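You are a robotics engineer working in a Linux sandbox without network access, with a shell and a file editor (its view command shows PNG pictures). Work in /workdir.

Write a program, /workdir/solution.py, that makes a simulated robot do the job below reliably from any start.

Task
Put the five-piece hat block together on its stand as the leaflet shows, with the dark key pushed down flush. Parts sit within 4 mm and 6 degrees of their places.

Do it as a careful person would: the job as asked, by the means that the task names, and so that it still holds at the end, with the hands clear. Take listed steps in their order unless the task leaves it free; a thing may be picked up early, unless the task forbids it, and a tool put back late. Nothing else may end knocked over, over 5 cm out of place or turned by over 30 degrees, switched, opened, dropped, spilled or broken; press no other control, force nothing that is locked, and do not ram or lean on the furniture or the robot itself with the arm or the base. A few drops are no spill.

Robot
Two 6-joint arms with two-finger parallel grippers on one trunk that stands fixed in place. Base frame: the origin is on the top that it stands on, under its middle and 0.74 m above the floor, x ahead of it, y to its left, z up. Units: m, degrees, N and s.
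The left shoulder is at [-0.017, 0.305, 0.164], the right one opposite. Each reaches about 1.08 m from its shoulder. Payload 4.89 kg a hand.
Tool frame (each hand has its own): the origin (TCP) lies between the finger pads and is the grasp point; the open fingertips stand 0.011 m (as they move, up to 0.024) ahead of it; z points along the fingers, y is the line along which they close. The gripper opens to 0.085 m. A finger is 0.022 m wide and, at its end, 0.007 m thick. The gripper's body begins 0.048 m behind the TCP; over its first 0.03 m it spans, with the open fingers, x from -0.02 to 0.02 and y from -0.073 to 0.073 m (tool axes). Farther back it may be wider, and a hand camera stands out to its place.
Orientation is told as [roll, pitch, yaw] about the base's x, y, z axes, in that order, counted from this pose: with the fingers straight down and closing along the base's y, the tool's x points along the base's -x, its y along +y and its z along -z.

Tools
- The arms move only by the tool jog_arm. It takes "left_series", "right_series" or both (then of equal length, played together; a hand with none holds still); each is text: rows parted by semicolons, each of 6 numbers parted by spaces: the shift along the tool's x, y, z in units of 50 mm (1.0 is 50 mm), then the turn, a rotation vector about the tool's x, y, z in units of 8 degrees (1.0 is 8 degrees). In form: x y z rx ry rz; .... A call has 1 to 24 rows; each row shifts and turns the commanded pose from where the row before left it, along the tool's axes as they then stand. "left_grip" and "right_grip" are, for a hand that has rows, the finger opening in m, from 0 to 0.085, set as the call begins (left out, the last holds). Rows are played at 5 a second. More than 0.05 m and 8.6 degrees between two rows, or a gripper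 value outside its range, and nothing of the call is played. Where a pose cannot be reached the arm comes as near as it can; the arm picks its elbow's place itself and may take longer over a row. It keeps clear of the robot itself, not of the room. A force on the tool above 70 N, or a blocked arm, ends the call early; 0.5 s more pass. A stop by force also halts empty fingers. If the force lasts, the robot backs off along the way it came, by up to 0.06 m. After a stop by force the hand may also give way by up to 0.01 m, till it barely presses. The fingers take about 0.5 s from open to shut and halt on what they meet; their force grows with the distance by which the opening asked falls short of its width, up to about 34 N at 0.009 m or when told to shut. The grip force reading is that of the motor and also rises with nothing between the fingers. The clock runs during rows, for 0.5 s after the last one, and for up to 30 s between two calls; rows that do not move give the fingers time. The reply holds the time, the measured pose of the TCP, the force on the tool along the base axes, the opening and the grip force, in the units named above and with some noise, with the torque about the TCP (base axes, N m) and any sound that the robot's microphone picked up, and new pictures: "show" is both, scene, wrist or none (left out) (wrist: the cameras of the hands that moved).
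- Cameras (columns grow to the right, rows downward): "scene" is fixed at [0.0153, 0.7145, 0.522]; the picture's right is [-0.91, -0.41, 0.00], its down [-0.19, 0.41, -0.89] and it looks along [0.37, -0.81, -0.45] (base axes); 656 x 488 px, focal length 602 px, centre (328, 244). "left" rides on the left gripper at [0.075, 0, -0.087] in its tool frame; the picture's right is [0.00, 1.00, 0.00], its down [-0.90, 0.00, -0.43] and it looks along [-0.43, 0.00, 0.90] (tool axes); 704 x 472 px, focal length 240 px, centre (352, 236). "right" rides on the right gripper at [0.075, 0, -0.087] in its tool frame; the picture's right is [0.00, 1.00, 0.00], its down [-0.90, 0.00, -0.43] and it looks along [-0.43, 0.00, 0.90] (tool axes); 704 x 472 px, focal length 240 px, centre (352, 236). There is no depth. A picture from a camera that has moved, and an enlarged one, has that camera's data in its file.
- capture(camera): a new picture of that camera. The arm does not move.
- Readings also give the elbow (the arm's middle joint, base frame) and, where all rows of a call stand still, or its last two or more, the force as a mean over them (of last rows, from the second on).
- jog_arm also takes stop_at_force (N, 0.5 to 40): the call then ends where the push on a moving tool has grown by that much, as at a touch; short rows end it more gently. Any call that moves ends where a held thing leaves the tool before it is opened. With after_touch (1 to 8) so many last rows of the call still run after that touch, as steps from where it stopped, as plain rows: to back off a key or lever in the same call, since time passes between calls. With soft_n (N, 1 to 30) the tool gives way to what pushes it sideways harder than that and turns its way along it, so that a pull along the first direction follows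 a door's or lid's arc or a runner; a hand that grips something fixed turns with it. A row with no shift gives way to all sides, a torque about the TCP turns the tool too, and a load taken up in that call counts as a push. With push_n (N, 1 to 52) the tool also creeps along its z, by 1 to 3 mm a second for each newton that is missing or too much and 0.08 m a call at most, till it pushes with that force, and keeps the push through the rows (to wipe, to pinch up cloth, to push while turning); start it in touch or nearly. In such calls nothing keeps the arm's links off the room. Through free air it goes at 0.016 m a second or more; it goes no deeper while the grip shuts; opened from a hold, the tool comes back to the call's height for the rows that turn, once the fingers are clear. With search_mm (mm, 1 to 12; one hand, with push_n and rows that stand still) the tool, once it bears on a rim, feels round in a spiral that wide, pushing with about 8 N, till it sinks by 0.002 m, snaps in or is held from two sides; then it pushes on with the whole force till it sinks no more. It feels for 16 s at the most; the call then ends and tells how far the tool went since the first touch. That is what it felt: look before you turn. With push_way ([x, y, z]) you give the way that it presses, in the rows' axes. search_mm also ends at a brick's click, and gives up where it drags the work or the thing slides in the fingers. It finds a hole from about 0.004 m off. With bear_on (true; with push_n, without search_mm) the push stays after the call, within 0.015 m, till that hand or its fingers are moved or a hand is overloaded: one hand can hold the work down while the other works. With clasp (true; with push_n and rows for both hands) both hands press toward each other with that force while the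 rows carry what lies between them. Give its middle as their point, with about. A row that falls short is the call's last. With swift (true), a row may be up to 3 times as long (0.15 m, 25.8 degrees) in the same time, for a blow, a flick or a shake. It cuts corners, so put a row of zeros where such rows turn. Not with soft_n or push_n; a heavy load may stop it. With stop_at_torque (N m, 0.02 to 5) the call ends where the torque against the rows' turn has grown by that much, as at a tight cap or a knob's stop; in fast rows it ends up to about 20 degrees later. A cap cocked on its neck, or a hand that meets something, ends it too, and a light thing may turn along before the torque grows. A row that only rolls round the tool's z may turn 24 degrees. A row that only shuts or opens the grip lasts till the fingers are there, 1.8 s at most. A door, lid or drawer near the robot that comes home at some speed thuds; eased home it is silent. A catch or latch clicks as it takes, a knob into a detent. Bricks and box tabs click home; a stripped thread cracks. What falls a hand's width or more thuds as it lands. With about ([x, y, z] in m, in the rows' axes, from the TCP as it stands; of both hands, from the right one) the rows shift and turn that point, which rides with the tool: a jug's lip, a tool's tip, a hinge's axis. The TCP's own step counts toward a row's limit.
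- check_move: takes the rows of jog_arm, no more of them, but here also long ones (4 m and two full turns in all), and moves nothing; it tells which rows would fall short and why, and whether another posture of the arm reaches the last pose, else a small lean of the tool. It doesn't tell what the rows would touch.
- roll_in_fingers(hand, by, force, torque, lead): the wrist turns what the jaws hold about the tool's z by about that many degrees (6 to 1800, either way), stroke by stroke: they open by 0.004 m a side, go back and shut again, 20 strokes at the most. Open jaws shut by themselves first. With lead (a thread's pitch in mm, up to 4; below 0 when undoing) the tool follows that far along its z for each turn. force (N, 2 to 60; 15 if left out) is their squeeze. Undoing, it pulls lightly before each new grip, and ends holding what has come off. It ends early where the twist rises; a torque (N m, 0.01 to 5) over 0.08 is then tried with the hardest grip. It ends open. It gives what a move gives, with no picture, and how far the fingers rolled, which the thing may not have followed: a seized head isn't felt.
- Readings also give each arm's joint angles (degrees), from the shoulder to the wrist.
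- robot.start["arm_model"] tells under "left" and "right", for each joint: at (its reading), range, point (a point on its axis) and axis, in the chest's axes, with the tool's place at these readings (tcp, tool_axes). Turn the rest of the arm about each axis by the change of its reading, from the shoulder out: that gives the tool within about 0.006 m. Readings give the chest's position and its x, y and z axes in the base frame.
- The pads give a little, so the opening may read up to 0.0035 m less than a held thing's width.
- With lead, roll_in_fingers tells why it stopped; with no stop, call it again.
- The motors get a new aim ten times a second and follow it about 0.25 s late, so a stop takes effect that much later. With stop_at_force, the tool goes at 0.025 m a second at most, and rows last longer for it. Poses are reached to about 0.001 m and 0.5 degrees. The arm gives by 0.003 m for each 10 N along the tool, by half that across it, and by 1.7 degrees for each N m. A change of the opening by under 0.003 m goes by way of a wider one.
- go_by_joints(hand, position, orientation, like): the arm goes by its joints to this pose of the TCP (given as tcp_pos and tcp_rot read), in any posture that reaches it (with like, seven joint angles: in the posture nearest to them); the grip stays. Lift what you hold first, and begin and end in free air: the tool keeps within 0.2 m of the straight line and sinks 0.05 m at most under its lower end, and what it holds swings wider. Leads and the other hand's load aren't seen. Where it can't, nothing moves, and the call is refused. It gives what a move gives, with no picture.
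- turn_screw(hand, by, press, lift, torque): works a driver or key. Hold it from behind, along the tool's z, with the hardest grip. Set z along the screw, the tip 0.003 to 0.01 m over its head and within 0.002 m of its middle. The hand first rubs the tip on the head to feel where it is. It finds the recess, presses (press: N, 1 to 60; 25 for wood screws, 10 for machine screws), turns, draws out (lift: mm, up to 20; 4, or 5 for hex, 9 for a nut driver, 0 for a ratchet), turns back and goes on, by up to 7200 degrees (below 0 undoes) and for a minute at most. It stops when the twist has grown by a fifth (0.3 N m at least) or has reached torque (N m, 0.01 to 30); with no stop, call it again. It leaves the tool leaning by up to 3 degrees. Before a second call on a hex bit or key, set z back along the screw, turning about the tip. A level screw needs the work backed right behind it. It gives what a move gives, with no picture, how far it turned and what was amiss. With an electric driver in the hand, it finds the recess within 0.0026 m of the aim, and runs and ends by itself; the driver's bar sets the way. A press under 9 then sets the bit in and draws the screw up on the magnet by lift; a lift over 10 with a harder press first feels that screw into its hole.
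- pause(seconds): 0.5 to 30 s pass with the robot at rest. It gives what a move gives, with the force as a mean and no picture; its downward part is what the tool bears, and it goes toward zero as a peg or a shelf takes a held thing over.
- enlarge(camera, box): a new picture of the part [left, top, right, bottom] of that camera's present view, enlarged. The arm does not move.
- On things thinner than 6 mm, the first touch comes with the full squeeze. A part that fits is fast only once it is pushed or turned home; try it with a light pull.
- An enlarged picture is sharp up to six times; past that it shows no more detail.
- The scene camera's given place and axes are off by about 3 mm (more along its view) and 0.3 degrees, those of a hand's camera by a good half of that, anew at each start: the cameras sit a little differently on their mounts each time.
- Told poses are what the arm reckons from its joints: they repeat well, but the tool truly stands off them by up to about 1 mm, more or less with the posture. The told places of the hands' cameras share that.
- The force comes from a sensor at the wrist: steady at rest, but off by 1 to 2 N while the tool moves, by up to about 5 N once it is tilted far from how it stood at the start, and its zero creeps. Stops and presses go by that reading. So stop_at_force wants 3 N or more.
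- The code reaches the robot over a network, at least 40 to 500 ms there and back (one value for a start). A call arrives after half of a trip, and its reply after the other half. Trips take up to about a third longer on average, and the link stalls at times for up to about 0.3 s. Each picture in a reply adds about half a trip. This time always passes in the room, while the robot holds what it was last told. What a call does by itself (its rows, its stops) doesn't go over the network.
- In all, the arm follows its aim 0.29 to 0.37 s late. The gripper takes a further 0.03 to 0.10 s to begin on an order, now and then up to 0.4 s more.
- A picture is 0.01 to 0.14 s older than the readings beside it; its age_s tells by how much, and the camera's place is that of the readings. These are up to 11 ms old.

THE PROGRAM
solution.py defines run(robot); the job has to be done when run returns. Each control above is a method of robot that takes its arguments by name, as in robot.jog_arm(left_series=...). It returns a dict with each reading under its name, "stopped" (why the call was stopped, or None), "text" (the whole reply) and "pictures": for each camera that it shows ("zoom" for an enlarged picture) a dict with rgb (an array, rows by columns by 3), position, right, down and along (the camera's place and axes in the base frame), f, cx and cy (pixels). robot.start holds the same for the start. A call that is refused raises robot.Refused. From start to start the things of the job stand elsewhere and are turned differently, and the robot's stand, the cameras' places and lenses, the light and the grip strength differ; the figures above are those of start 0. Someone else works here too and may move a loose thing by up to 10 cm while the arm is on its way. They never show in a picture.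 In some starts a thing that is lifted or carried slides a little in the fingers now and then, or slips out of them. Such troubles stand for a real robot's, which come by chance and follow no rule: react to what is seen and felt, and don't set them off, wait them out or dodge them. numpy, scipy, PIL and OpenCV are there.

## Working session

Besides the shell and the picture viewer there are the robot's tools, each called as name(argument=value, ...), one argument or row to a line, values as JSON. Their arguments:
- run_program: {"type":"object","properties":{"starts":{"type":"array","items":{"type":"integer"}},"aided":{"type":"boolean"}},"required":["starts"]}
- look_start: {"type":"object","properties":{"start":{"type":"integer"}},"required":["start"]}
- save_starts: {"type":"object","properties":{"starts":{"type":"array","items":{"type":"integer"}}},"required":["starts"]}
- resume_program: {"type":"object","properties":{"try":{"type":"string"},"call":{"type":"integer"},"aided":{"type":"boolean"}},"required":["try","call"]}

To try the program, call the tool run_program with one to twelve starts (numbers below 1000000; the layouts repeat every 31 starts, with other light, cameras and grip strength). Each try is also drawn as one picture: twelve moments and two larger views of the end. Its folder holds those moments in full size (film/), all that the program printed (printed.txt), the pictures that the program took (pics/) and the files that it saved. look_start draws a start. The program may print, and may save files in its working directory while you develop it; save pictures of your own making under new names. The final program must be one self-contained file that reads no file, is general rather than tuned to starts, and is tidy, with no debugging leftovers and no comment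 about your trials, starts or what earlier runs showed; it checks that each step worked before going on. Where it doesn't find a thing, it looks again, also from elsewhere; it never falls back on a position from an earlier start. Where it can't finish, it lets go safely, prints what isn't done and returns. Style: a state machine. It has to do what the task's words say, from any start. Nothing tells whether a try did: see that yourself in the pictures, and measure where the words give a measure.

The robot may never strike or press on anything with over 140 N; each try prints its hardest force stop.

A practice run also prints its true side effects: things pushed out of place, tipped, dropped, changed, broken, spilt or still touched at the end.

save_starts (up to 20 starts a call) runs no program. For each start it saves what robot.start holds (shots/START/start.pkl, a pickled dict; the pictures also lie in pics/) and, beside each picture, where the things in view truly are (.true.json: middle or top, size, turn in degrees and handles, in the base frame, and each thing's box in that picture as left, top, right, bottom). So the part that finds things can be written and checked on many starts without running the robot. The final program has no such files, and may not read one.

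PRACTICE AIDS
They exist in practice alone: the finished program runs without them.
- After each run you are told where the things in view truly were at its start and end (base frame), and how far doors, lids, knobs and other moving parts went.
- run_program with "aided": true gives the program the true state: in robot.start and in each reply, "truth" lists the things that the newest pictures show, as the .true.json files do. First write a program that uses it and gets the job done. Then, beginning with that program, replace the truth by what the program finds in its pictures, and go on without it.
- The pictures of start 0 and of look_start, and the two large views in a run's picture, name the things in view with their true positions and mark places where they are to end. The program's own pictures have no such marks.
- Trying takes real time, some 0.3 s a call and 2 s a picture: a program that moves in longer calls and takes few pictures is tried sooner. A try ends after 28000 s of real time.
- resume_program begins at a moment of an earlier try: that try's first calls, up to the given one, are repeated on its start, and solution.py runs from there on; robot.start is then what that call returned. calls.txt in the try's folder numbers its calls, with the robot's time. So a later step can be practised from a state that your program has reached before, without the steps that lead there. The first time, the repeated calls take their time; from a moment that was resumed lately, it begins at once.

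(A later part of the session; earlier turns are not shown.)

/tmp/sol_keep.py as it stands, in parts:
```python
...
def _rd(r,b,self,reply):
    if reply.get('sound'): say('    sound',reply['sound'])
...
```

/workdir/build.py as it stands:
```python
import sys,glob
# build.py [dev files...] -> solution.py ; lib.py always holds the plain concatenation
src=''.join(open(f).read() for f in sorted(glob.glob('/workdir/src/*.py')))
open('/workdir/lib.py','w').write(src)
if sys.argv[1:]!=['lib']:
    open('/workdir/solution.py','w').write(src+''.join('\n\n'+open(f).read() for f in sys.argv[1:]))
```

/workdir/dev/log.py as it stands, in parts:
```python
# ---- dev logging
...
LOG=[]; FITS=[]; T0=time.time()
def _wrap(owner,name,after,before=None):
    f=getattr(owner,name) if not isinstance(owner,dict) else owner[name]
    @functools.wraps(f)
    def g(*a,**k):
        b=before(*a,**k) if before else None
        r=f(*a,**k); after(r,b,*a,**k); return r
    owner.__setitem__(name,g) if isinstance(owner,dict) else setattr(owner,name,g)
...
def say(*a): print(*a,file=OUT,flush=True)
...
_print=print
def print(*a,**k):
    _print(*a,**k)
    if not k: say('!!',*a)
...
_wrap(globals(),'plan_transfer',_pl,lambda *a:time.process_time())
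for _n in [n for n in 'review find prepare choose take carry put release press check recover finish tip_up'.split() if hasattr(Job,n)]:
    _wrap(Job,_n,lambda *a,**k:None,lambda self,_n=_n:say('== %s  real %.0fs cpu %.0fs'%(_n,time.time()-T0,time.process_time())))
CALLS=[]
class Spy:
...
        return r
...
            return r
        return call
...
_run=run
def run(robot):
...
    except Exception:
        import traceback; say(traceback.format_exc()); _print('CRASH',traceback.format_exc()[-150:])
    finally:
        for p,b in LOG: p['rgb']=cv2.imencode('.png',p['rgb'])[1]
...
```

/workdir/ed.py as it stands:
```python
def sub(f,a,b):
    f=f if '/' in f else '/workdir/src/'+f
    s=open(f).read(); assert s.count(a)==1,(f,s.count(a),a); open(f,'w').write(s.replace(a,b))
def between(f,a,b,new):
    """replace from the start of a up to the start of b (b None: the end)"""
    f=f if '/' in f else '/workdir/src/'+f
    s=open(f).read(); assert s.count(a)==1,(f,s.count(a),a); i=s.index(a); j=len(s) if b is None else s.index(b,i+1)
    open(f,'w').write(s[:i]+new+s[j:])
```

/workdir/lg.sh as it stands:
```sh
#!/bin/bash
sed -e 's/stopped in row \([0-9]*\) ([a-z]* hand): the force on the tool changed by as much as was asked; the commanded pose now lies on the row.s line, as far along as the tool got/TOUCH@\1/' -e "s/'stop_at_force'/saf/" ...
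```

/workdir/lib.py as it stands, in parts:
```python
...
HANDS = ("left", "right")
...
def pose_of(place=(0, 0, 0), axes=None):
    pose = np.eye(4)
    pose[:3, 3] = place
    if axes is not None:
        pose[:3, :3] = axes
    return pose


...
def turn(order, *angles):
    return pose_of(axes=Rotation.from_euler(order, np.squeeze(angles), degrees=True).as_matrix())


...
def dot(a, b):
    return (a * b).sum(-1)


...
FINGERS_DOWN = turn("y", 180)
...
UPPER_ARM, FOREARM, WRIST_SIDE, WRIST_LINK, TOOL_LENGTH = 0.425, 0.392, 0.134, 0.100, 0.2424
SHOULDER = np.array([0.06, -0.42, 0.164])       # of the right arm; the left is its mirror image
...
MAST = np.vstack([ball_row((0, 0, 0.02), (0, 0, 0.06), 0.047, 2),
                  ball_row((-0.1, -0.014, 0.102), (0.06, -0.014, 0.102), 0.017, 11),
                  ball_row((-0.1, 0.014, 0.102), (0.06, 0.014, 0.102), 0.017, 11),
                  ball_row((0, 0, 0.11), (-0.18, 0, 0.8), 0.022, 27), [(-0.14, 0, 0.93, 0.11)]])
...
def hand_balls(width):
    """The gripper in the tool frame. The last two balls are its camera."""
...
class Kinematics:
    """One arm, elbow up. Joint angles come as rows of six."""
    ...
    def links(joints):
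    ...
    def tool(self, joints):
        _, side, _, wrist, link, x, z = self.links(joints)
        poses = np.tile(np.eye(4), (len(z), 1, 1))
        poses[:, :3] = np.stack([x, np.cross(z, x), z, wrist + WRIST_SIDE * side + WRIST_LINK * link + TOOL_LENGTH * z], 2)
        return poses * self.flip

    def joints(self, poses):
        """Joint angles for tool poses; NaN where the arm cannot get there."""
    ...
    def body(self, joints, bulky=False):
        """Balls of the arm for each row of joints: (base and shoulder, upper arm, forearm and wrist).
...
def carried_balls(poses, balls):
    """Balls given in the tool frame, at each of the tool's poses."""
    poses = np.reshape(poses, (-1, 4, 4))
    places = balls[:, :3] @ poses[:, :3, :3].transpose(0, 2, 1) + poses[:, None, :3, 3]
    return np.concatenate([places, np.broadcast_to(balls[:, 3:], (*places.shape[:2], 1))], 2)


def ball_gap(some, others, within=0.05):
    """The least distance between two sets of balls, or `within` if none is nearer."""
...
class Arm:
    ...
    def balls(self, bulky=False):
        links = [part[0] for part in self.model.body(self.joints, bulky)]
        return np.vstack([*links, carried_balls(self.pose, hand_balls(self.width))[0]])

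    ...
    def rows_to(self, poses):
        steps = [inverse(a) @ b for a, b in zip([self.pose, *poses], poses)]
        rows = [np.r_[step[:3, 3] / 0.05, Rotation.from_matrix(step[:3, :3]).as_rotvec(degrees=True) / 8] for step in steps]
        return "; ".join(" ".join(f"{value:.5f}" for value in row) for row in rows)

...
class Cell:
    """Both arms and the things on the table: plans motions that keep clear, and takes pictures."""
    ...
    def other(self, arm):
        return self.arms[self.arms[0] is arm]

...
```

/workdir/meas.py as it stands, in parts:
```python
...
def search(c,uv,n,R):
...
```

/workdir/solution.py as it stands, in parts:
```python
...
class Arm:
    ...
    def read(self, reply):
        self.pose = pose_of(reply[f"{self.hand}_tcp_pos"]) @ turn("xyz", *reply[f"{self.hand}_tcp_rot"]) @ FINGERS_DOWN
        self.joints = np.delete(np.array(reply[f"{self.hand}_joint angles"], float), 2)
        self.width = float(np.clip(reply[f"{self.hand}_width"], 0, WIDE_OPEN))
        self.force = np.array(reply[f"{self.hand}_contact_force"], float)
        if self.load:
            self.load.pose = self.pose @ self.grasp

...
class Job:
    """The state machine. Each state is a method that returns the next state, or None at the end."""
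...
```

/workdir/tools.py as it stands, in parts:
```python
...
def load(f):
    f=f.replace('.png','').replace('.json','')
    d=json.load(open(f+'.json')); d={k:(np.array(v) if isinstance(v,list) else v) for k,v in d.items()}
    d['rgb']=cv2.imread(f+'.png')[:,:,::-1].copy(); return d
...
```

```bash
cd /workdir && python3 - <<'E'
from ed import *
between('/workdir/dev/log.py','_run=run',None,'''CALLS=[]
class Spy:
    def __init__(s,robot): s._r=robot; s.start=robot.start; s.Refused=robot.Refused; CALLS.append(('start',{},s._slim(robot.start)))
    def _slim(s,r):
        r=dict(r); r.pop('text',None)
        r['pictures']={c:dict(p,rgb=cv2.imencode('.png',p['rgb'])[1]) for c,p in r.get('pictures',{}).items()}
        return r
    def __getattr__(s,name):
        def call(**k):
            try: r=getattr(s._r,name)(**k)
            except s.Refused as e: CALLS.append((name,k,str(e))); raise
            CALLS.append((name,k,s._slim(r)))
            if isinstance(r,dict) and r.get('sound'): say('    sound at call',len(CALLS)-1,r['sound'])
            return r
        return call
def _pp(r,b,self,poses,grip=None,**o):
    if r and 'as much as was asked' not in r: say('    call',len(CALLS)-1,'joints',self.joints)
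_wrap(Arm,'play',_pp)
_run=run
def run(robot):
    try: _run(Spy(robot))
    except Exception:
        import traceback; say(traceback.format_exc()); _print('CRASH',traceback.format_exc()[-150:])
    finally:
        for p,b in LOG: p['rgb']=cv2.imencode('.png',p['rgb'])[1]
        pickle.dump((LOG,FITS),open('views.pkl','wb')); pickle.dump(CALLS,open('calls.pkl','wb'))
''')
between('/workdir/dev/log.py','def _rd(','for _n in','')
sub('/workdir/dev/log.py',"import pickle,time,functools\n","import pickle,time,functools,warnings\nwarnings.filterwarnings('ignore',message='Gimbal')\n")
E
cat > dev/stop.py <<'E'
def _stop(self): raise RuntimeError('stop at first setback')
Job.recover=_stop
E
python3 build.py dev/log.py dev/stop.py && python3 -c "import ast;ast.parse(open('solution.py').read())"
```

```text
(no output)
```

run_program(
  starts=[3],
)

```text
start 3: the program ran to its end; ended at 575 s after 362 calls; force stops 0; side effects: block side1 is still touched; picture: runs/013_start3/film.png
truly, at the start (base frame, m): hat block stand middle [0.208, 0.06, 0.015], turned 94.0 degrees; oval block collar middle [0.35, 0.335, 0.02], turned -90.0 degrees; brass block peg middle [0.425, 0.175, 0.024], turned 53.0 degrees; long block piece middle [0.405, -0.406, 0.061], turned 52.0 degrees; short block piece middle [0.559, -0.245, 0.055], turned 61.0 degrees; long block piece middle [0.208, -0.299, 0.063], turned 143.0 degrees; short block piece middle [0.16, -0.16, 0.055], turned 88.0 degrees; dark block key middle [0.374, -0.153, 0.063], turned 19.0 degrees; hat block leaflet middle [0.6, 0.06, 0.133], turned -90.0 degrees; block piece board middle [0.35, -0.235, 0.004], turned -90.0 degrees; collar board middle [0.35, 0.335, 0.01], turned -90.0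 degrees
truly, at the end (base frame, m): hat block stand middle [0.208, 0.06, 0.015], turned 94.0 degrees; oval block collar middle [0.208, 0.059, 0.036], turned -87.0 degrees; brass block peg middle [0.208, 0.059, 0.03], turned -4.0 degrees; long block piece middle [0.405, -0.406, 0.061], turned 52.0 degrees; short block piece middle [0.27, 0.064, 0.085], turned -86.0 degrees; long block piece middle [0.211, 0.009, 0.108], turned -86.0 degrees; short block piece middle [0.144, 0.056, 0.085], turned 94.0 degrees; dark block key middle [0.374, -0.153, 0.063], turned 19.0 degrees; block piece board middle [0.35, -0.235, 0.004], turned -90.0 degrees; collar board middle [0.35, 0.335, 0.01], turned -90.0 degrees; hat block leaflet middle [0.6, 0.06, 0.133], turned -90.0 degrees
Setback: the long piece would not go in
CRASH lf): raise RuntimeError('stop at first setback')
                     ^^^^^^^^^^^^^^^^^^^^^^^^^^^^^^^^^^^^^^^^^^^
RuntimeError: stop at first setback
```

```bash
cd /workdir && ./lg.sh 013_start3 | cut -c1-200 | tac | awk '/== take/{print; exit} {print}' | tac | head -60; cat > cj.py <<'E'
# planned against actual joints of every jog call; how near each came to the robot itself
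import sys,pickle
from lib import *
np.set_printoptions(precision=1,suppress=True,linewidth=170)
C=pickle.load(open(f'runs/{sys.argv[1]}/calls.pkl','rb')); last=C[0][2]
def poses_of(last,h,series):
    T=pose_of(last[h+'_tcp_pos'])@turn('xyz',*last[h+'_tcp_rot'])@FINGERS_DOWN; out=[]
    for r in series.split(';'):
        r=np.array(r.split(),float); T=T@pose_of(r[:3]*.05,Rotation.from_rotvec(r[3:]*8,degrees=True).as_matrix()); out.append(T)
    return out
for i,(n,k,r) in enumerate(C):
    if n=='jog_arm' and isinstance(r,dict):
        for h in HANDS:
            if h+'_series' in k:
                P=poses_of(last,h,k[h+'_series']); J=Kinematics(h).joints(P); q=np.delete(r[h+'_joint angles'],2)
                dt=r['time']-last['time']
                if not r['stopped'] and (np.abs(J[-1]-q).max()>1.5 or (dt>len(P)*.2+2.2 and len(k)==1 and C[i-1][0]=='jog_arm')) or (r['stopped'] and 'as much as' not in r['stopped']): print(i,h,len(P),'%.1fs'%dt,J[0],J[-1],q,r['stopped'])
    if isinstance(r,dict) and 'left_tcp_pos' in r: last=r
E
python3 cj.py 013_start3
```

```text
== take real 766s cpu 51s
 play right 3 {} grip 0.082 -> None tcp [ 152.4 -328.9 227.4] miss [0. 0. 0.] F [-0.2 -0.8 1.4] w 0.0823
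 fit#34 [52]
 long p q0.76/0.43 (249.6 -328.3 8.8|0.1 -0.0 53.2) d [ 1.3 -0.5 0.2] [-0.1 -0. -0. ]
 play right 12 {saf: 6} -> None tcp [ 211. -297.4 97.4] miss [ 0.1 -0.5 -0.3] F [-0.8 -1.2 0.2] w 0.0823
 play right 1 {} grip 0.060 -> None tcp [ 211.2 -296.3 98. ] miss [0.1 0.2 0.3] F [-0.9 -0.9 0.1] w 0.0604
 play right 3 {} grip 0.000 -> None tcp [ 211.3 -296.3 98.1] miss [0.1 0. 0.1] F [-0.6 -0.9 0.4] w 0.0548
== carry real 799s cpu 51s
== put real 832s cpu 51s
 fit#35 [53]
 long p q0.64/0.34 (209.3 33.2 78.6|0.2 -0.2 -176.1) d [-0.2 -0.1 0. ] [-0. -0. 0.]
 stand q0.73/0.40 (205.4 60.0 -0.0|0.0 0.0 4.1) d [-3. 0.4 0. ] [ 0. -0. 0.2]
 play right 5 {saf: 6} -> None tcp [207.5 2.8 146. ] miss [ 0.7 0.6 -0.5] F [-0.9 -0.2 -2.6] w 0.0548
 fit#36 [54]
 long p q0.62/0.34 (206.2 52.9 56.1|-0.3 -0.0 -176.0) d [-0.1 -0.1 -0.9] [-0. 0.1 0. ]
 stand q0.71/0.42 (205.3 60.0 -0.0|0.0 0.0 4.0) d [-0.1 -0.1 0. ] [ 0. -0. -0.]
 play right 1 {saf: 8} -> None tcp [206.7 2.4 145.9] miss [-0.4 0.1 -0.3] F [-0.7 0. -2.5] w 0.0548
 play right 3 {saf: 8} -> None tcp [206.6 9.5 141.3] miss [-0. -0.4 0.1] F [-0.9 -0.1 -2.8] w 0.0548
 play right 15 {saf: 6, 'soft_n': 4} -> TOUCH@14 tcp [206.8 9.7 120.2] miss [0.9 0.3 8.2] F [-0.5 0. -1.2] w 0.0548
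 fit#37 [55]
 long p q0.65/0.27 (205.1 59.2 32.5|0.2 -0.3 -175.7) d [ 0. -0.1 1.9] [-0.1 -0. -0. ]
 stand q0.62/0.40 (204.5 58.9 -0.0|0.0 0.0 -1.3) d [-0.8 -1.1 -0. ] [ 0. -0. -5.3]
 SLID [-0.4 -0.1 2.1] [-0.1 -0.3 -0.1] 0.4s
 fit#38 [56]
 long p q0.62/0.34 (205.1 58.9 53.2|0.1 -0.2 -175.7) d [-0.9 -0.2 -0.1] [-0.1 0.2 -0. ]
 stand q0.65/0.46 (205.1 59.7 -0.0|0.0 0.0 3.4) d [0.5 0.8 0. ] [ 0. -0. 4.7]
 play right 2 {saf: 6} -> None tcp [206.1 2.4 146.1] miss [-0.1 0.3 0.5] F [-1. 0.4 -2.6] w 0.0548
 fit#39 [57]
 long p q0.63/0.35 (206.1 51.9 56.2|-0.1 0.3 -176.6) d [-0.1 -0.1 -0.9] [-0.1 0. -0. ]
 stand q0.71/0.40 (205.5 59.7 -0.0|0.0 0.0 3.9) d [ 0.4 -0. 0. ] [ 0. -0. 0.5]
 play right 1 {saf: 8} -> None tcp [207. 2.1 146.1] miss [ 0. -0.2 -0. ] F [-0.8 0.5 -2.8] w 0.0548
 play right 3 {saf: 8} -> None tcp [206.7 9.6 141.7] miss [ 0.3 -0.3 0.6] F [-0.7 0. -2.2] w 0.0548
 play right 15 {saf: 6, 'soft_n': 4} -> TOUCH@13 tcp [207.1 9.6 120. ] miss [0.3 0. 7.8] F [-0.9 0.3 -1.7] w 0.0548
 fit#40 [58]
 long p q0.62/0.30 (206.7 58.9 32.3|0.1 -0.0 -177.1) d [0.2 0. 1.7] [-0.1 0. -0.2]
 stand q0.55/0.40 (204.0 58.8 -0.0|0.0 0.0 -3.9) d [-1.5 -0.9 -0. ] [ 0. 0. -7.9]
 fit#41 [59]
 long p q0.60/0.34 (206.6 58.7 53.8|0.1 -0.1 -176.5) d [ 0.1 -0. -0.4] [-0.1 -0. 0.1]
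 stand q0.70/0.44 (205.5 59.5 -0.0|0.0 0.0 3.4) d [1.4 0.7 0. ] [0. 0. 7.3]
 play right 2 {saf: 6} -> None tcp [206.2 2. 145.1] miss [-0.1 -0.1 -0.3] F [-0.6 0.4 -2.7] w 0.0548
 fit#42 [60]
 long p q0.62/0.35 (205.4 51.4 55.0|-0.1 -0.2 -176.6) d [-0.1 -0. -1. ] [-0.1 -0. -0. ]
 stand q0.71/0.41 (205.3 59.7 -0.0|0.0 0.0 3.9) d [-0.2 0.2 0. ] [ 0. -0. 0.6]
 play right 1 {saf: 8} -> None tcp [206.3 2. 146.3] miss [-0.5 -0.4 0.2] F [-0.8 0.3 -2.9] w 0.0548
 play right 3 {saf: 8} -> None tcp [206.1 10.1 141.6] miss [-0.1 0.1 0.5] F [-0.9 0.2 -2.6] w 0.0548
 play right 15 {saf: 6, 'soft_n': 4} -> TOUCH@14 tcp [206.7 9.7 120.1] miss [ 0.1 -0.2 7.8] F [-1.1 -0.1 -1.4] w 0.0548
 fit#43 [61]
 long p q0.64/0.29 (205.9 58.4 32.0|0.5 -0.1 -176.1) d [0.1 0. 1.7] [-0.1 -0.1 -0. ]
 stand q0.63/0.39 (204.9 58.4 -0.0|0.0 0.0 -1.2) d [-0.4 -1.2 -0. ] [ 0. 0. -5.2]
 fit#44 [62]
 long p q0.61/0.34 (205.9 58.3 53.1|0.4 -0.1 -176.0) d [-0.1 -0. -1. ] [-0.1 0.1 -0. ]
 stand q0.66/0.44 (205.4 59.4 -0.0|0.0 0.0 3.8) d [0.4 1. 0. ] [ 0. -0. 5.1]
 play right 2 {saf: 6} -> None tcp [206.8 2.5 145.9] miss [ 0.2 0.4 -0. ] F [-1.1 -0.1 -2.9] w 0.0548
 fit#45 [63]
 long p q0.62/0.35 (205.9 52.2 56.1|-0.3 0.0 -176.1) d [-0.1 -0. -1. ] [-0. 0.1 -0. ]
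 stand q0.71/0.41 (205.4 59.4 -0.0|0.0 0.0 4.0) d [0.1 0. 0. ] [0. 0. 0.1]
 play right 1 {saf: 8} -> None tcp [206.9 1.8 146.1] miss [-0.2 -0.4 0. ] F [-0.9 0.1 -2.6] w 0.0548
 play right 3 {saf: 8} -> None tcp [206.7 9.9 140.5] miss [ 0.1 0.1 -0.6] F [-0.9 -0.5 -2.5] w 0.0548
 play right 15 {saf: 6, 'soft_n': 4} -> TOUCH@14 tcp [206.5 10.1 120.1] miss [ 0.5 -0.1 8. ] F [-1. -0.2 -1. ] w 0.0548
 fit#46 [64]
145 left 23 6.1s [ 73.5 -14.7 134.  133.7 107.9  22. ] [ 22.8 -31.   65.1  72.7 123.3  30.6] [ 24.8 -30.8  64.8  71.7 124.8  32.3] None
273 right 9 2.5s [ 15.8 -18.6 122.6  71.  110.1  95.2] [ 22.  -64.1 140.2  80.3 110.2  75.5] [ 21.6 -60.6 138.9  79.8 110.1  76.9] None
```

```bash
cd /workdir && cat > solution.py <<'E'
def run(robot):
    s=robot.start
    for h in ('left','right'): print(h,s[h+'_joint angles'],s[h+'_tcp_pos'],s[h+'_tcp_rot'])
    print(s['text'][:400])
E
```

```text
(no output)
```

resume_program(
  try="011_start3",
  call=162,
)

```text
start 3: the program ran to its end; ended at 271 s after 0 calls; force stops 0; side effects: none; picture: runs/014_start3/film.png
truly, at the start (base frame, m): hat block stand middle [0.208, 0.06, 0.015], turned 94.0 degrees; oval block collar middle [0.35, 0.335, 0.02], turned -90.0 degrees; brass block peg middle [0.425, 0.175, 0.024], turned 53.0 degrees; long block piece middle [0.405, -0.406, 0.061], turned 52.0 degrees; short block piece middle [0.559, -0.245, 0.055], turned 61.0 degrees; long block piece middle [0.208, -0.299, 0.063], turned 143.0 degrees; short block piece middle [0.16, -0.16, 0.055], turned 88.0 degrees; dark block key middle [0.374, -0.153, 0.063], turned 19.0 degrees; hat block leaflet middle [0.6, 0.06, 0.133], turned -90.0 degrees; block piece board middle [0.35, -0.235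, 0.004], turned -90.0 degrees; collar board middle [0.35, 0.335, 0.01], turned -90.0 degrees
truly, at the end (base frame, m): hat block stand middle [0.208, 0.06, 0.015], turned 94.0 degrees; oval block collar middle [0.208, 0.06, 0.036], turned -86.0 degrees; brass block peg middle [0.207, 0.06, 0.03], turned -3.0 degrees; long block piece middle [0.405, -0.406, 0.061], turned 52.0 degrees; short block piece middle [0.559, -0.245, 0.055], turned 61.0 degrees; long block piece middle [0.208, -0.299, 0.063], turned 143.0 degrees; short block piece middle [0.16, -0.16, 0.055], turned 88.0 degrees; dark block key middle [0.374, -0.153, 0.063], turned 19.0 degrees
left [-29.9, -14.9, 0.0, 49.8, 34.9, 90.1, 0.4] [0.3131, 0.4114, 0.6537] [0.1, 0.1, 30.3]
right [-4.8, -22.8, 0.0, 35.7, 79.5, 98.5, -2.9] [0.2499, -0.3374, 0.9346] [-15.0, -66.0, 2.4]
time: 270.6
left_tcp_pos: [0.3131, 0.4114, 0.6537]
left_tcp_rot: [0.1, 0.1, 30.3]
left_contact_force: [0.2, 0.4, 0.4]
left_moment: [-0.05, 0.03, 0.01]
left_width: 0.0852
left_grasp_force: 0.0
left_joint angles: [-29.9, -14.9, 0.0, 49.8, 34.9, 90.1, 0.4]
left_elbow: [-0.0309, 0.3599, 0.575]
right_tcp_pos: [0.2499, -0.3374, 0.9346]
right_tcp_rot: [-15.0, -66.0, 2.4]
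right_contact_force: [-0.5, -0.1,
```

```bash
cd /workdir && cat > dev/selfc.py <<'E'
import pickle,re
def run(robot):
    cell=Cell(robot); rng=np.random.default_rng(1); out=[]
    def outof(arm,J):
        o,s,e,w,l,x,z=arm.model.links(J); return dot(w+WRIST_LINK*l-SHOULDER,o)
    for arm in cell.arms[::-1]:
        n=0
        while n<450:
            mid=np.array([rng.uniform(-20,50),rng.uniform(-10,20),90,95,90,0])
            goal=rng.uniform((-70,-75,40,20,40,-165),(115,70,158,220,140,165))
            T=arm.model.tool(goal)[0]
            if T[2,3]<0.03 or T[2,3]>0.6 or T[2,2]>-0.25 or T[0,3]<-0.1: continue
            mid[5]=goal[5]; mid[0]=np.clip(goal[0],-30,55)
            J=np.vstack([np.linspace(arm.joints,mid,5)[1:],np.linspace(mid,goal,21)[1:]])
            if outof(arm,J).min()<0.08: continue
            root,upper,outer=(b[0] for b in arm.model.body(goal,True)); hand=carried_balls(T,hand_balls(arm.width))[0]
            g=min(ball_gap(np.vstack([hand,outer[-8:]]),np.vstack([root,upper])),ball_gap(hand,outer[:9]),ball_gap(np.vstack([upper,outer,hand]),np.vstack([MAST,cell.other(arm).balls(True)])))
            if g>0.02: continue
            n+=1
            try: r=robot.check_move(**{arm.hand+'_series':arm.rows_to(list(arm.model.tool(J)))})
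            except robot.Refused as e: r={'text':'REFUSED '+str(e)}
            out.append((arm.hand,J,r['text']))
    pickle.dump((out,[(a.joints,a.width) for a in cell.arms]),open('selfc.pkl','wb')); print(len(out))
E
python3 build.py dev/selfc.py
```

```text
(no output)
```

resume_program(
  try="011_start3",
  call=161,
)

```text
start 3: the program crashed; ended at 267 s after 0 calls; force stops 0; side effects: none; picture: runs/015_start3/film.png
truly, at the start (base frame, m): hat block stand middle [0.208, 0.06, 0.015], turned 94.0 degrees; oval block collar middle [0.35, 0.335, 0.02], turned -90.0 degrees; brass block peg middle [0.425, 0.175, 0.024], turned 53.0 degrees; long block piece middle [0.405, -0.406, 0.061], turned 52.0 degrees; short block piece middle [0.559, -0.245, 0.055], turned 61.0 degrees; long block piece middle [0.208, -0.299, 0.063], turned 143.0 degrees; short block piece middle [0.16, -0.16, 0.055], turned 88.0 degrees; dark block key middle [0.374, -0.153, 0.063], turned 19.0 degrees; hat block leaflet middle [0.6, 0.06, 0.133], turned -90.0 degrees; block piece board middle [0.35, -0.235, 0.004], turned -90.0 degrees; collar board middle [0.35, 0.335, 0.01], turned -90.0 degrees
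truly, at the end (base frame, m): hat block stand middle [0.208, 0.06, 0.015], turned 94.0 degrees; oval block collar middle [0.208, 0.06, 0.036], turned -86.0 degrees; brass block peg middle [0.207, 0.06, 0.03], turned -3.0 degrees; long block piece middle [0.405, -0.406, 0.061], turned 52.0 degrees; short block piece middle [0.559, -0.245, 0.055], turned 61.0 degrees; long block piece middle [0.208, -0.299, 0.063], turned 143.0 degrees; short block piece middle [0.16, -0.16, 0.055], turned 88.0 degrees; dark block key middle [0.374, -0.153, 0.063], turned 19.0 degrees
Traceback (most recent call last):
  File "solution.py", line 1680, in run
    cell=Cell(robot); rng=np.random.default_rng(1); out=[]
  File "solution.py", line 840, in __init__
    self.arms = [Arm(robot, hand) for hand in HANDS]
                 ~~~^^^^^^^^^^^^^
  File "solution.py", line 760, in __init__
    self.focal = robot.start["pictures"][hand]["f"]
                 ~~~~~~~~~~~~~~~~~~~~~~~^^^^^^
KeyError: 'left'
```

```bash
cd /workdir && sed -i 's/^    cell=Cell(robot); rng/    robot.start["pictures"]={h:{"f":240} for h in HANDS}\n    cell=Cell(robot); rng/' dev/selfc.py && python3 build.py dev/selfc.py
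```

```text
(no output)
```

resume_program(
  try="011_start3",
  call=161,
)

```text
start 3: the program ran to its end; ended at 358 s after 900 calls; force stops 0; side effects: none; picture: runs/016_start3/film.png
truly, at the start (base frame, m): hat block stand middle [0.208, 0.06, 0.015], turned 94.0 degrees; oval block collar middle [0.35, 0.335, 0.02], turned -90.0 degrees; brass block peg middle [0.425, 0.175, 0.024], turned 53.0 degrees; long block piece middle [0.405, -0.406, 0.061], turned 52.0 degrees; short block piece middle [0.559, -0.245, 0.055], turned 61.0 degrees; long block piece middle [0.208, -0.299, 0.063], turned 143.0 degrees; short block piece middle [0.16, -0.16, 0.055], turned 88.0 degrees; dark block key middle [0.374, -0.153, 0.063], turned 19.0 degrees; hat block leaflet middle [0.6, 0.06, 0.133], turned -90.0 degrees; block piece board middle [0.35, -0.235, 0.004], turned -90.0 degrees; collar board middle [0.35, 0.335, 0.01], turned -90.0 degrees
truly, at the end (base frame, m): hat block stand middle [0.208, 0.06, 0.015], turned 94.0 degrees; oval block collar middle [0.208, 0.06, 0.036], turned -86.0 degrees; brass block peg middle [0.207, 0.06, 0.03], turned -3.0 degrees; long block piece middle [0.405, -0.406, 0.061], turned 52.0 degrees; short block piece middle [0.559, -0.245, 0.055], turned 61.0 degrees; long block piece middle [0.208, -0.299, 0.063], turned 143.0 degrees; short block piece middle [0.16, -0.16, 0.055], turned 88.0 degrees; dark block key middle [0.374, -0.153, 0.063], turned 19.0 degrees
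900
```

```bash
cd /workdir && cat > t6.py <<'E'
from lib import *
import pickle,re,collections
np.set_printoptions(precision=0,suppress=True,linewidth=170)
out,arms=pickle.load(open('runs/016_start3/selfc.pkl','rb'))
C=collections.Counter(re.sub(r'[\d.]+','#',t.split('(',1)[-1].split(';')[0]) for h,J,t in out); print(C.most_common(8))
print([t for h,J,t in out if 'short' in t][:2])
def gaps(h,q):
    m=Kinematics(h); o=Kinematics(HANDS[h=='left']); oq=arms[h=='left'][0]
    other=np.vstack([*(b[0] for b in o.body(oq,True)),carried_balls(o.tool(oq),hand_balls(.085))[0]])
    root,upper,outer=(b[0] for b in m.body(q,True)); hand=carried_balls(m.tool(q),hand_balls(.085))[0]
    A={'upper':upper[:12],'elbow':upper[12:],'fore':outer[:9],'w1':outer[9:14],'w2':outer[14:18],'w3':outer[18:],'hand':hand[:-2],'cam':hand[-2:]}
    B={'foot':MAST[:2],'plate':MAST[2:24],'mast':MAST[24:-1],'head':MAST[-1:],'other':other}
    G={(a,b):ball_gap(A[a],B[b],.1) for a in A for b in B}
    for a in ('w1','w2','w3','hand','cam'):
        G[a,'upper']=ball_gap(A[a],A['upper'],.1); G[a,'root']=ball_gap(A[a],root[:5],.1); G[a,'sh']=ball_gap(A[a],root[5:],.1)
    for a in ('hand','cam'): G[a,'fore']=ball_gap(A[a],A['fore'],.1)
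    return G
free=collections.defaultdict(list); hit=[]
for h,J,t in out:
    m=re.search(r'\(row (\d+): ([^;]*); short by ([\d.]+) m and ([\d.]+)',t); k=int(m[1])-1 if m else 24
    if 'REFUSED' in t: continue
    for q in J[max(k-3,0):k]:
        for p,g in gaps(h,q).items(): free[p].append(g)
    if m: hit.append((h,J[k],m[2],float(m[3]),gaps(h,J[k])))
lim={p:np.min(v) for p,v in free.items()}
H=collections.defaultdict(list)
for h,q,why,s,G in hit:
    p=min(G,key=lambda p:G[p]-min(lim[p],0.02)); H[p].append((G[p]*1000,why[-8:],q,h))
for p in lim:
    if H[p] or lim[p]<0.012: print(p,'free down to',np.sort(free[p])[:5]*1000,'| stopped at',len(H[p]),np.sort([x[0] for x in H[p]])[::-1][:8],set(x[1] for x in H[p]))
pickle.dump((hit,dict(free)),open('/tmp/hit.pkl','wb'))
E
python3 t6.py
```

```text
[('every row is in reach', 422), ("row #: the arm would meet the robot's body", 271), ('row #: the arm would meet the other arm', 207)]
['right hand would fall short: row 12, 13, 14, 15, 16, 17, 18, 19, 20, 21, 22, 23, 24 (row 12: the arm would meet the other arm; short by 0.029 m and 3.0 degrees; no clear posture reaches the last pose from here; it does with the tool turned by [-13.0, 2.0, -7.0] degrees about the base axes)', "right hand would fall short: row 21, 22, 23, 24 (row 21: the arm would meet the robot's body; short by 0.027 m and 5.0 degrees; no clear posture reaches the last pose from here)"]
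('upper', 'mast') free down to [-88. -78. -76. -73. -68.] | stopped at 0 [] set()
('elbow', 'mast') free down to [-71. -70. -62. -62. -58.] | stopped at 0 [] set()
('fore', 'mast') free down to [58. 59. 64. 64. 71.] | stopped at 1 [68.] {"t's body"}
('w1', 'mast') free down to [-25. -23. -19. -18. -14.] | stopped at 4 [-30. -32. -40. -43.] {"t's body"}
('w1', 'other') free down to [-66. -58. -56. -54. -51.] | stopped at 1 [-82.] {'ther arm'}
('w2', 'plate') free down to [ 0.  7. 19. 36. 51.] | stopped at 0 [] set()
('w2', 'mast') free down to [-30. -24. -23. -23. -21.] | stopped at 8 [-22. -28. -29. -31. -32. -37. -44. -44.] {'ther arm', "t's body"}
('w2', 'other') free down to [-66. -63. -62. -58. -56.] | stopped at 11 [-26. -31. -31. -41. -44. -50. -56. -67.] {'ther arm'}
('w3', 'plate') free down to [-1.  7. 15. 24. 27.] | stopped at 1 [-9.] {"t's body"}
('w3', 'mast') free down to [-23. -22. -22. -21. -20.] | stopped at 20 [-21. -25. -26. -26. -27. -28. -28. -28.] {"t's body"}
('w3', 'other') free down to [-64. -60. -59. -59. -58.] | stopped at 48 [-13. -16. -16. -18. -19. -19. -21. -22.] {'ther arm'}
('hand', 'foot') free down to [-6.  8.  8.  8.  9.] | stopped at 5 [ -0.  -7.  -8. -13. -21.] {"t's body"}
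('hand', 'plate') free down to [-21. -19. -18. -18. -17.] | stopped at 0 [] set()
('hand', 'mast') free down to [-7. -5. -4. -4. -3.] | stopped at 46 [39.  5.  4.  1. -1. -1. -1. -1.] {'ther arm', "t's body"}
('hand', 'other') free down to [-38. -37. -37. -33. -32.] | stopped at 103 [17. 13. 13. 11.  9.  9.  6.  5.] {'ther arm', "t's body"}
('cam', 'foot') free down to [-6.  5.  5.  7.  8.] | stopped at 2 [-12. -27.] {"t's body"}
('cam', 'plate') free down to [-27. -23. -20. -19. -19.] | stopped at 0 [] set()
('cam', 'mast') free down to [-14. -12.  -9.  -9.  -7.] | stopped at 22 [ -8.  -9. -10. -10. -11. -12. -12. -12.] {"t's body"}
('cam', 'other') free down to [-43. -43. -43. -40. -40.] | stopped at 43 [  6.   5.  -1.  -5.  -7.  -9. -11. -12.] {'ther arm'}
('w1', 'upper') free down to [-4. -4. -4. -3. -2.] | stopped at 1 [34.] {"t's body"}
('w1', 'root') free down to [-2. -2. -0. -0.  3.] | stopped at 0 [] set()
('w2', 'upper') free down to [-33. -33. -32. -32. -32.] | stopped at 0 [] set()
('w2', 'sh') free down to [6. 7. 8. 8. 9.] | stopped at 0 [] set()
('w3', 'upper') free down to [-4.  8. 17. 18. 27.] | stopped at 0 [] set()
('hand', 'upper') free down to [-31. -26. -25. -19. -18.] | stopped at 16 [-10. -10. -12. -12. -13. -14. -15. -20.] {"t's body"}
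('hand', 'root') free down to [-7. -6. -3. -3. -2.] | stopped at 49 [14. 11. 10.  5.  4.  3.  3.  2.] {"t's body"}
('hand', 'sh') free down to [1. 4. 4. 6. 7.] | stopped at 86 [23. 20. 20. 19. 18. 18. 16. 15.] {"t's body"}
('cam', 'upper') free down to [-15. -12.  -6.  -6.  -5.] | stopped at 3 [-25. -30. -38.] {"t's body"}
('cam', 'root') free down to [ 5.  5.  6. 10. 10.] | stopped at 1 [-16.] {"t's body"}
('cam', 'sh') free down to [12. 13. 16. 18. 19.] | stopped at 7 [18.  6.  3.  3. -1. -4. -9.] {"t's body"}
('hand', 'fore') free down to [1. 5. 6. 6. 7.] | stopped at 0 [] set()
('cam', 'fore') free down to [-26. -23. -22. -21. -21.] | stopped at 0 [] set()
```

```bash
cd /workdir && cat > t7.py <<'E'
from lib import *
import pickle,re,collections
np.set_printoptions(precision=0,suppress=True,linewidth=170)
out,arms=pickle.load(open('runs/016_start3/selfc.pkl','rb'))
def parts(m,q):
    root,upper,outer=(b[0] for b in m.body(q)); hand=carried_balls(m.tool(q),hand_balls(.085))[0]
    return {'base':root[:1],'col':root[1:5],'sh':root[5:],'upper0':upper[:3],'upper':upper[3:12],'elbow':upper[12:],'fore':outer[:9],'wr':outer[9:],'hand':hand[:-2],'cam':hand[-2:]}
def gaps(h,q):
    A=parts(Kinematics(h),q); O=parts(Kinematics(HANDS[h=='left']),arms[h=='left'][0]); G={}
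    for a in ('fore','wr','hand','cam'):
        G[a,'mast']=ball_gap(A[a],MAST,.1)
        for b in O: 
            if b in('base','col','sh','upper0','upper'): 
                g=ball_gap(A[a],O[b],.1)
                if a in('hand','cam'): g=min(g,ball_gap(A[a],A[b],.1))
                G[a,b]=g
            else: G[a,'o'+b]=ball_gap(A[a],O[b],.1)
    return G
free=collections.defaultdict(list); hit=[]
for h,J,t in out:
    m=re.search(r'\(row (\d+): ([^;]*); short by ([\d.]+) m and ([\d.]+)',t); k=int(m[1])-1 if m else 24
    for q in J[max(k-2,0):k]:
        for p,g in gaps(h,q).items(): free[p].append(g)
    if m: hit.append((h,J[k],m[2],float(m[3]),gaps(h,J[k])))
lim={p:min(np.sort(v)[2],0.02) for p,v in free.items()}
H=collections.defaultdict(list)
for h,q,why,s,G in hit:
    p=min(G,key=lambda p:G[p]-lim[p]); H[p].append(G[p]*1000)
for p in lim:
    if H[p]: print(p,'free',np.sort(free[p])[:5]*1000,'| stop',len(H[p]),np.sort(H[p])[::-1][:8])
E
python3 t7.py
```

```text
('fore', 'mast') free [76. 77. 82. 82. 89.] | stop 2 [86. 83.]
('wr', 'mast') free [-12.  -6.  -5.  -5.  -5.] | stop 37 [ 6. -2. -3. -3. -4. -7. -8. -9.]
('wr', 'sh') free [17. 17. 17. 24. 28.] | stop 3 [11.  5.  2.]
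('wr', 'upper0') free [ 6.  8.  9. 15. 15.] | stop 5 [ -6.  -6.  -7.  -7. -12.]
('wr', 'upper') free [-16. -14. -12.  -9.  -9.] | stop 15 [ 20.  14.   3.  -4.  -7. -12. -17. -18.]
('wr', 'oelbow') free [ 2.  2.  5. 10. 11.] | stop 49 [38. 35. 33. 32. 32. 30. 28. 27.]
('hand', 'mast') free [-21. -19. -18. -18. -17.] | stop 48 [ 5.  4. -1. -1. -1. -1. -2. -2.]
('hand', 'base') free [ 5. 29. 32. 36. 38.] | stop 5 [ 31.  28.  23.  18. -27.]
('hand', 'col') free [11. 12. 15. 15. 16.] | stop 45 [29. 28. 23. 22. 21. 21. 20. 20.]
('hand', 'sh') free [-5.  1.  4.  4.  4.] | stop 45 [9. 9. 8. 7. 7. 6. 6. 6.]
('hand', 'upper0') free [14. 16. 17. 18. 18.] | stop 117 [33. 32. 31. 30. 28. 28. 26. 26.]
('hand', 'upper') free [-6. -5. -5. -1.  0.] | stop 22 [16. 13.  6.  5.  3.  1. -1. -2.]
('hand', 'oelbow') free [25. 26. 30. 30. 31.] | stop 18 [41. 39. 36. 35. 35. 32. 31. 31.]
('cam', 'mast') free [-27. -23. -20. -19. -19.] | stop 22 [ -8.  -9. -10. -10. -11. -12. -12. -12.]
('cam', 'col') free [23. 23. 24. 28. 28.] | stop 1 [2.]
('cam', 'sh') free [ 3.  9. 12. 13. 14.] | stop 15 [18. 15. 11.  7.  6.  3.  3.  3.]
('cam', 'upper0') free [ 8. 11. 13. 13. 13.] | stop 8 [12. 11. 11.  8.  1.  1. -0. -5.]
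('cam', 'upper') free [-11. -11. -11.  -8.  -8.] | stop 14 [ 11.   0.  -8. -11. -12. -15. -16. -17.]
('cam', 'oelbow') free [33. 35. 35. 42. 43.] | stop 7 [36. 34. 33. 24. 24. 23. 18.]
```

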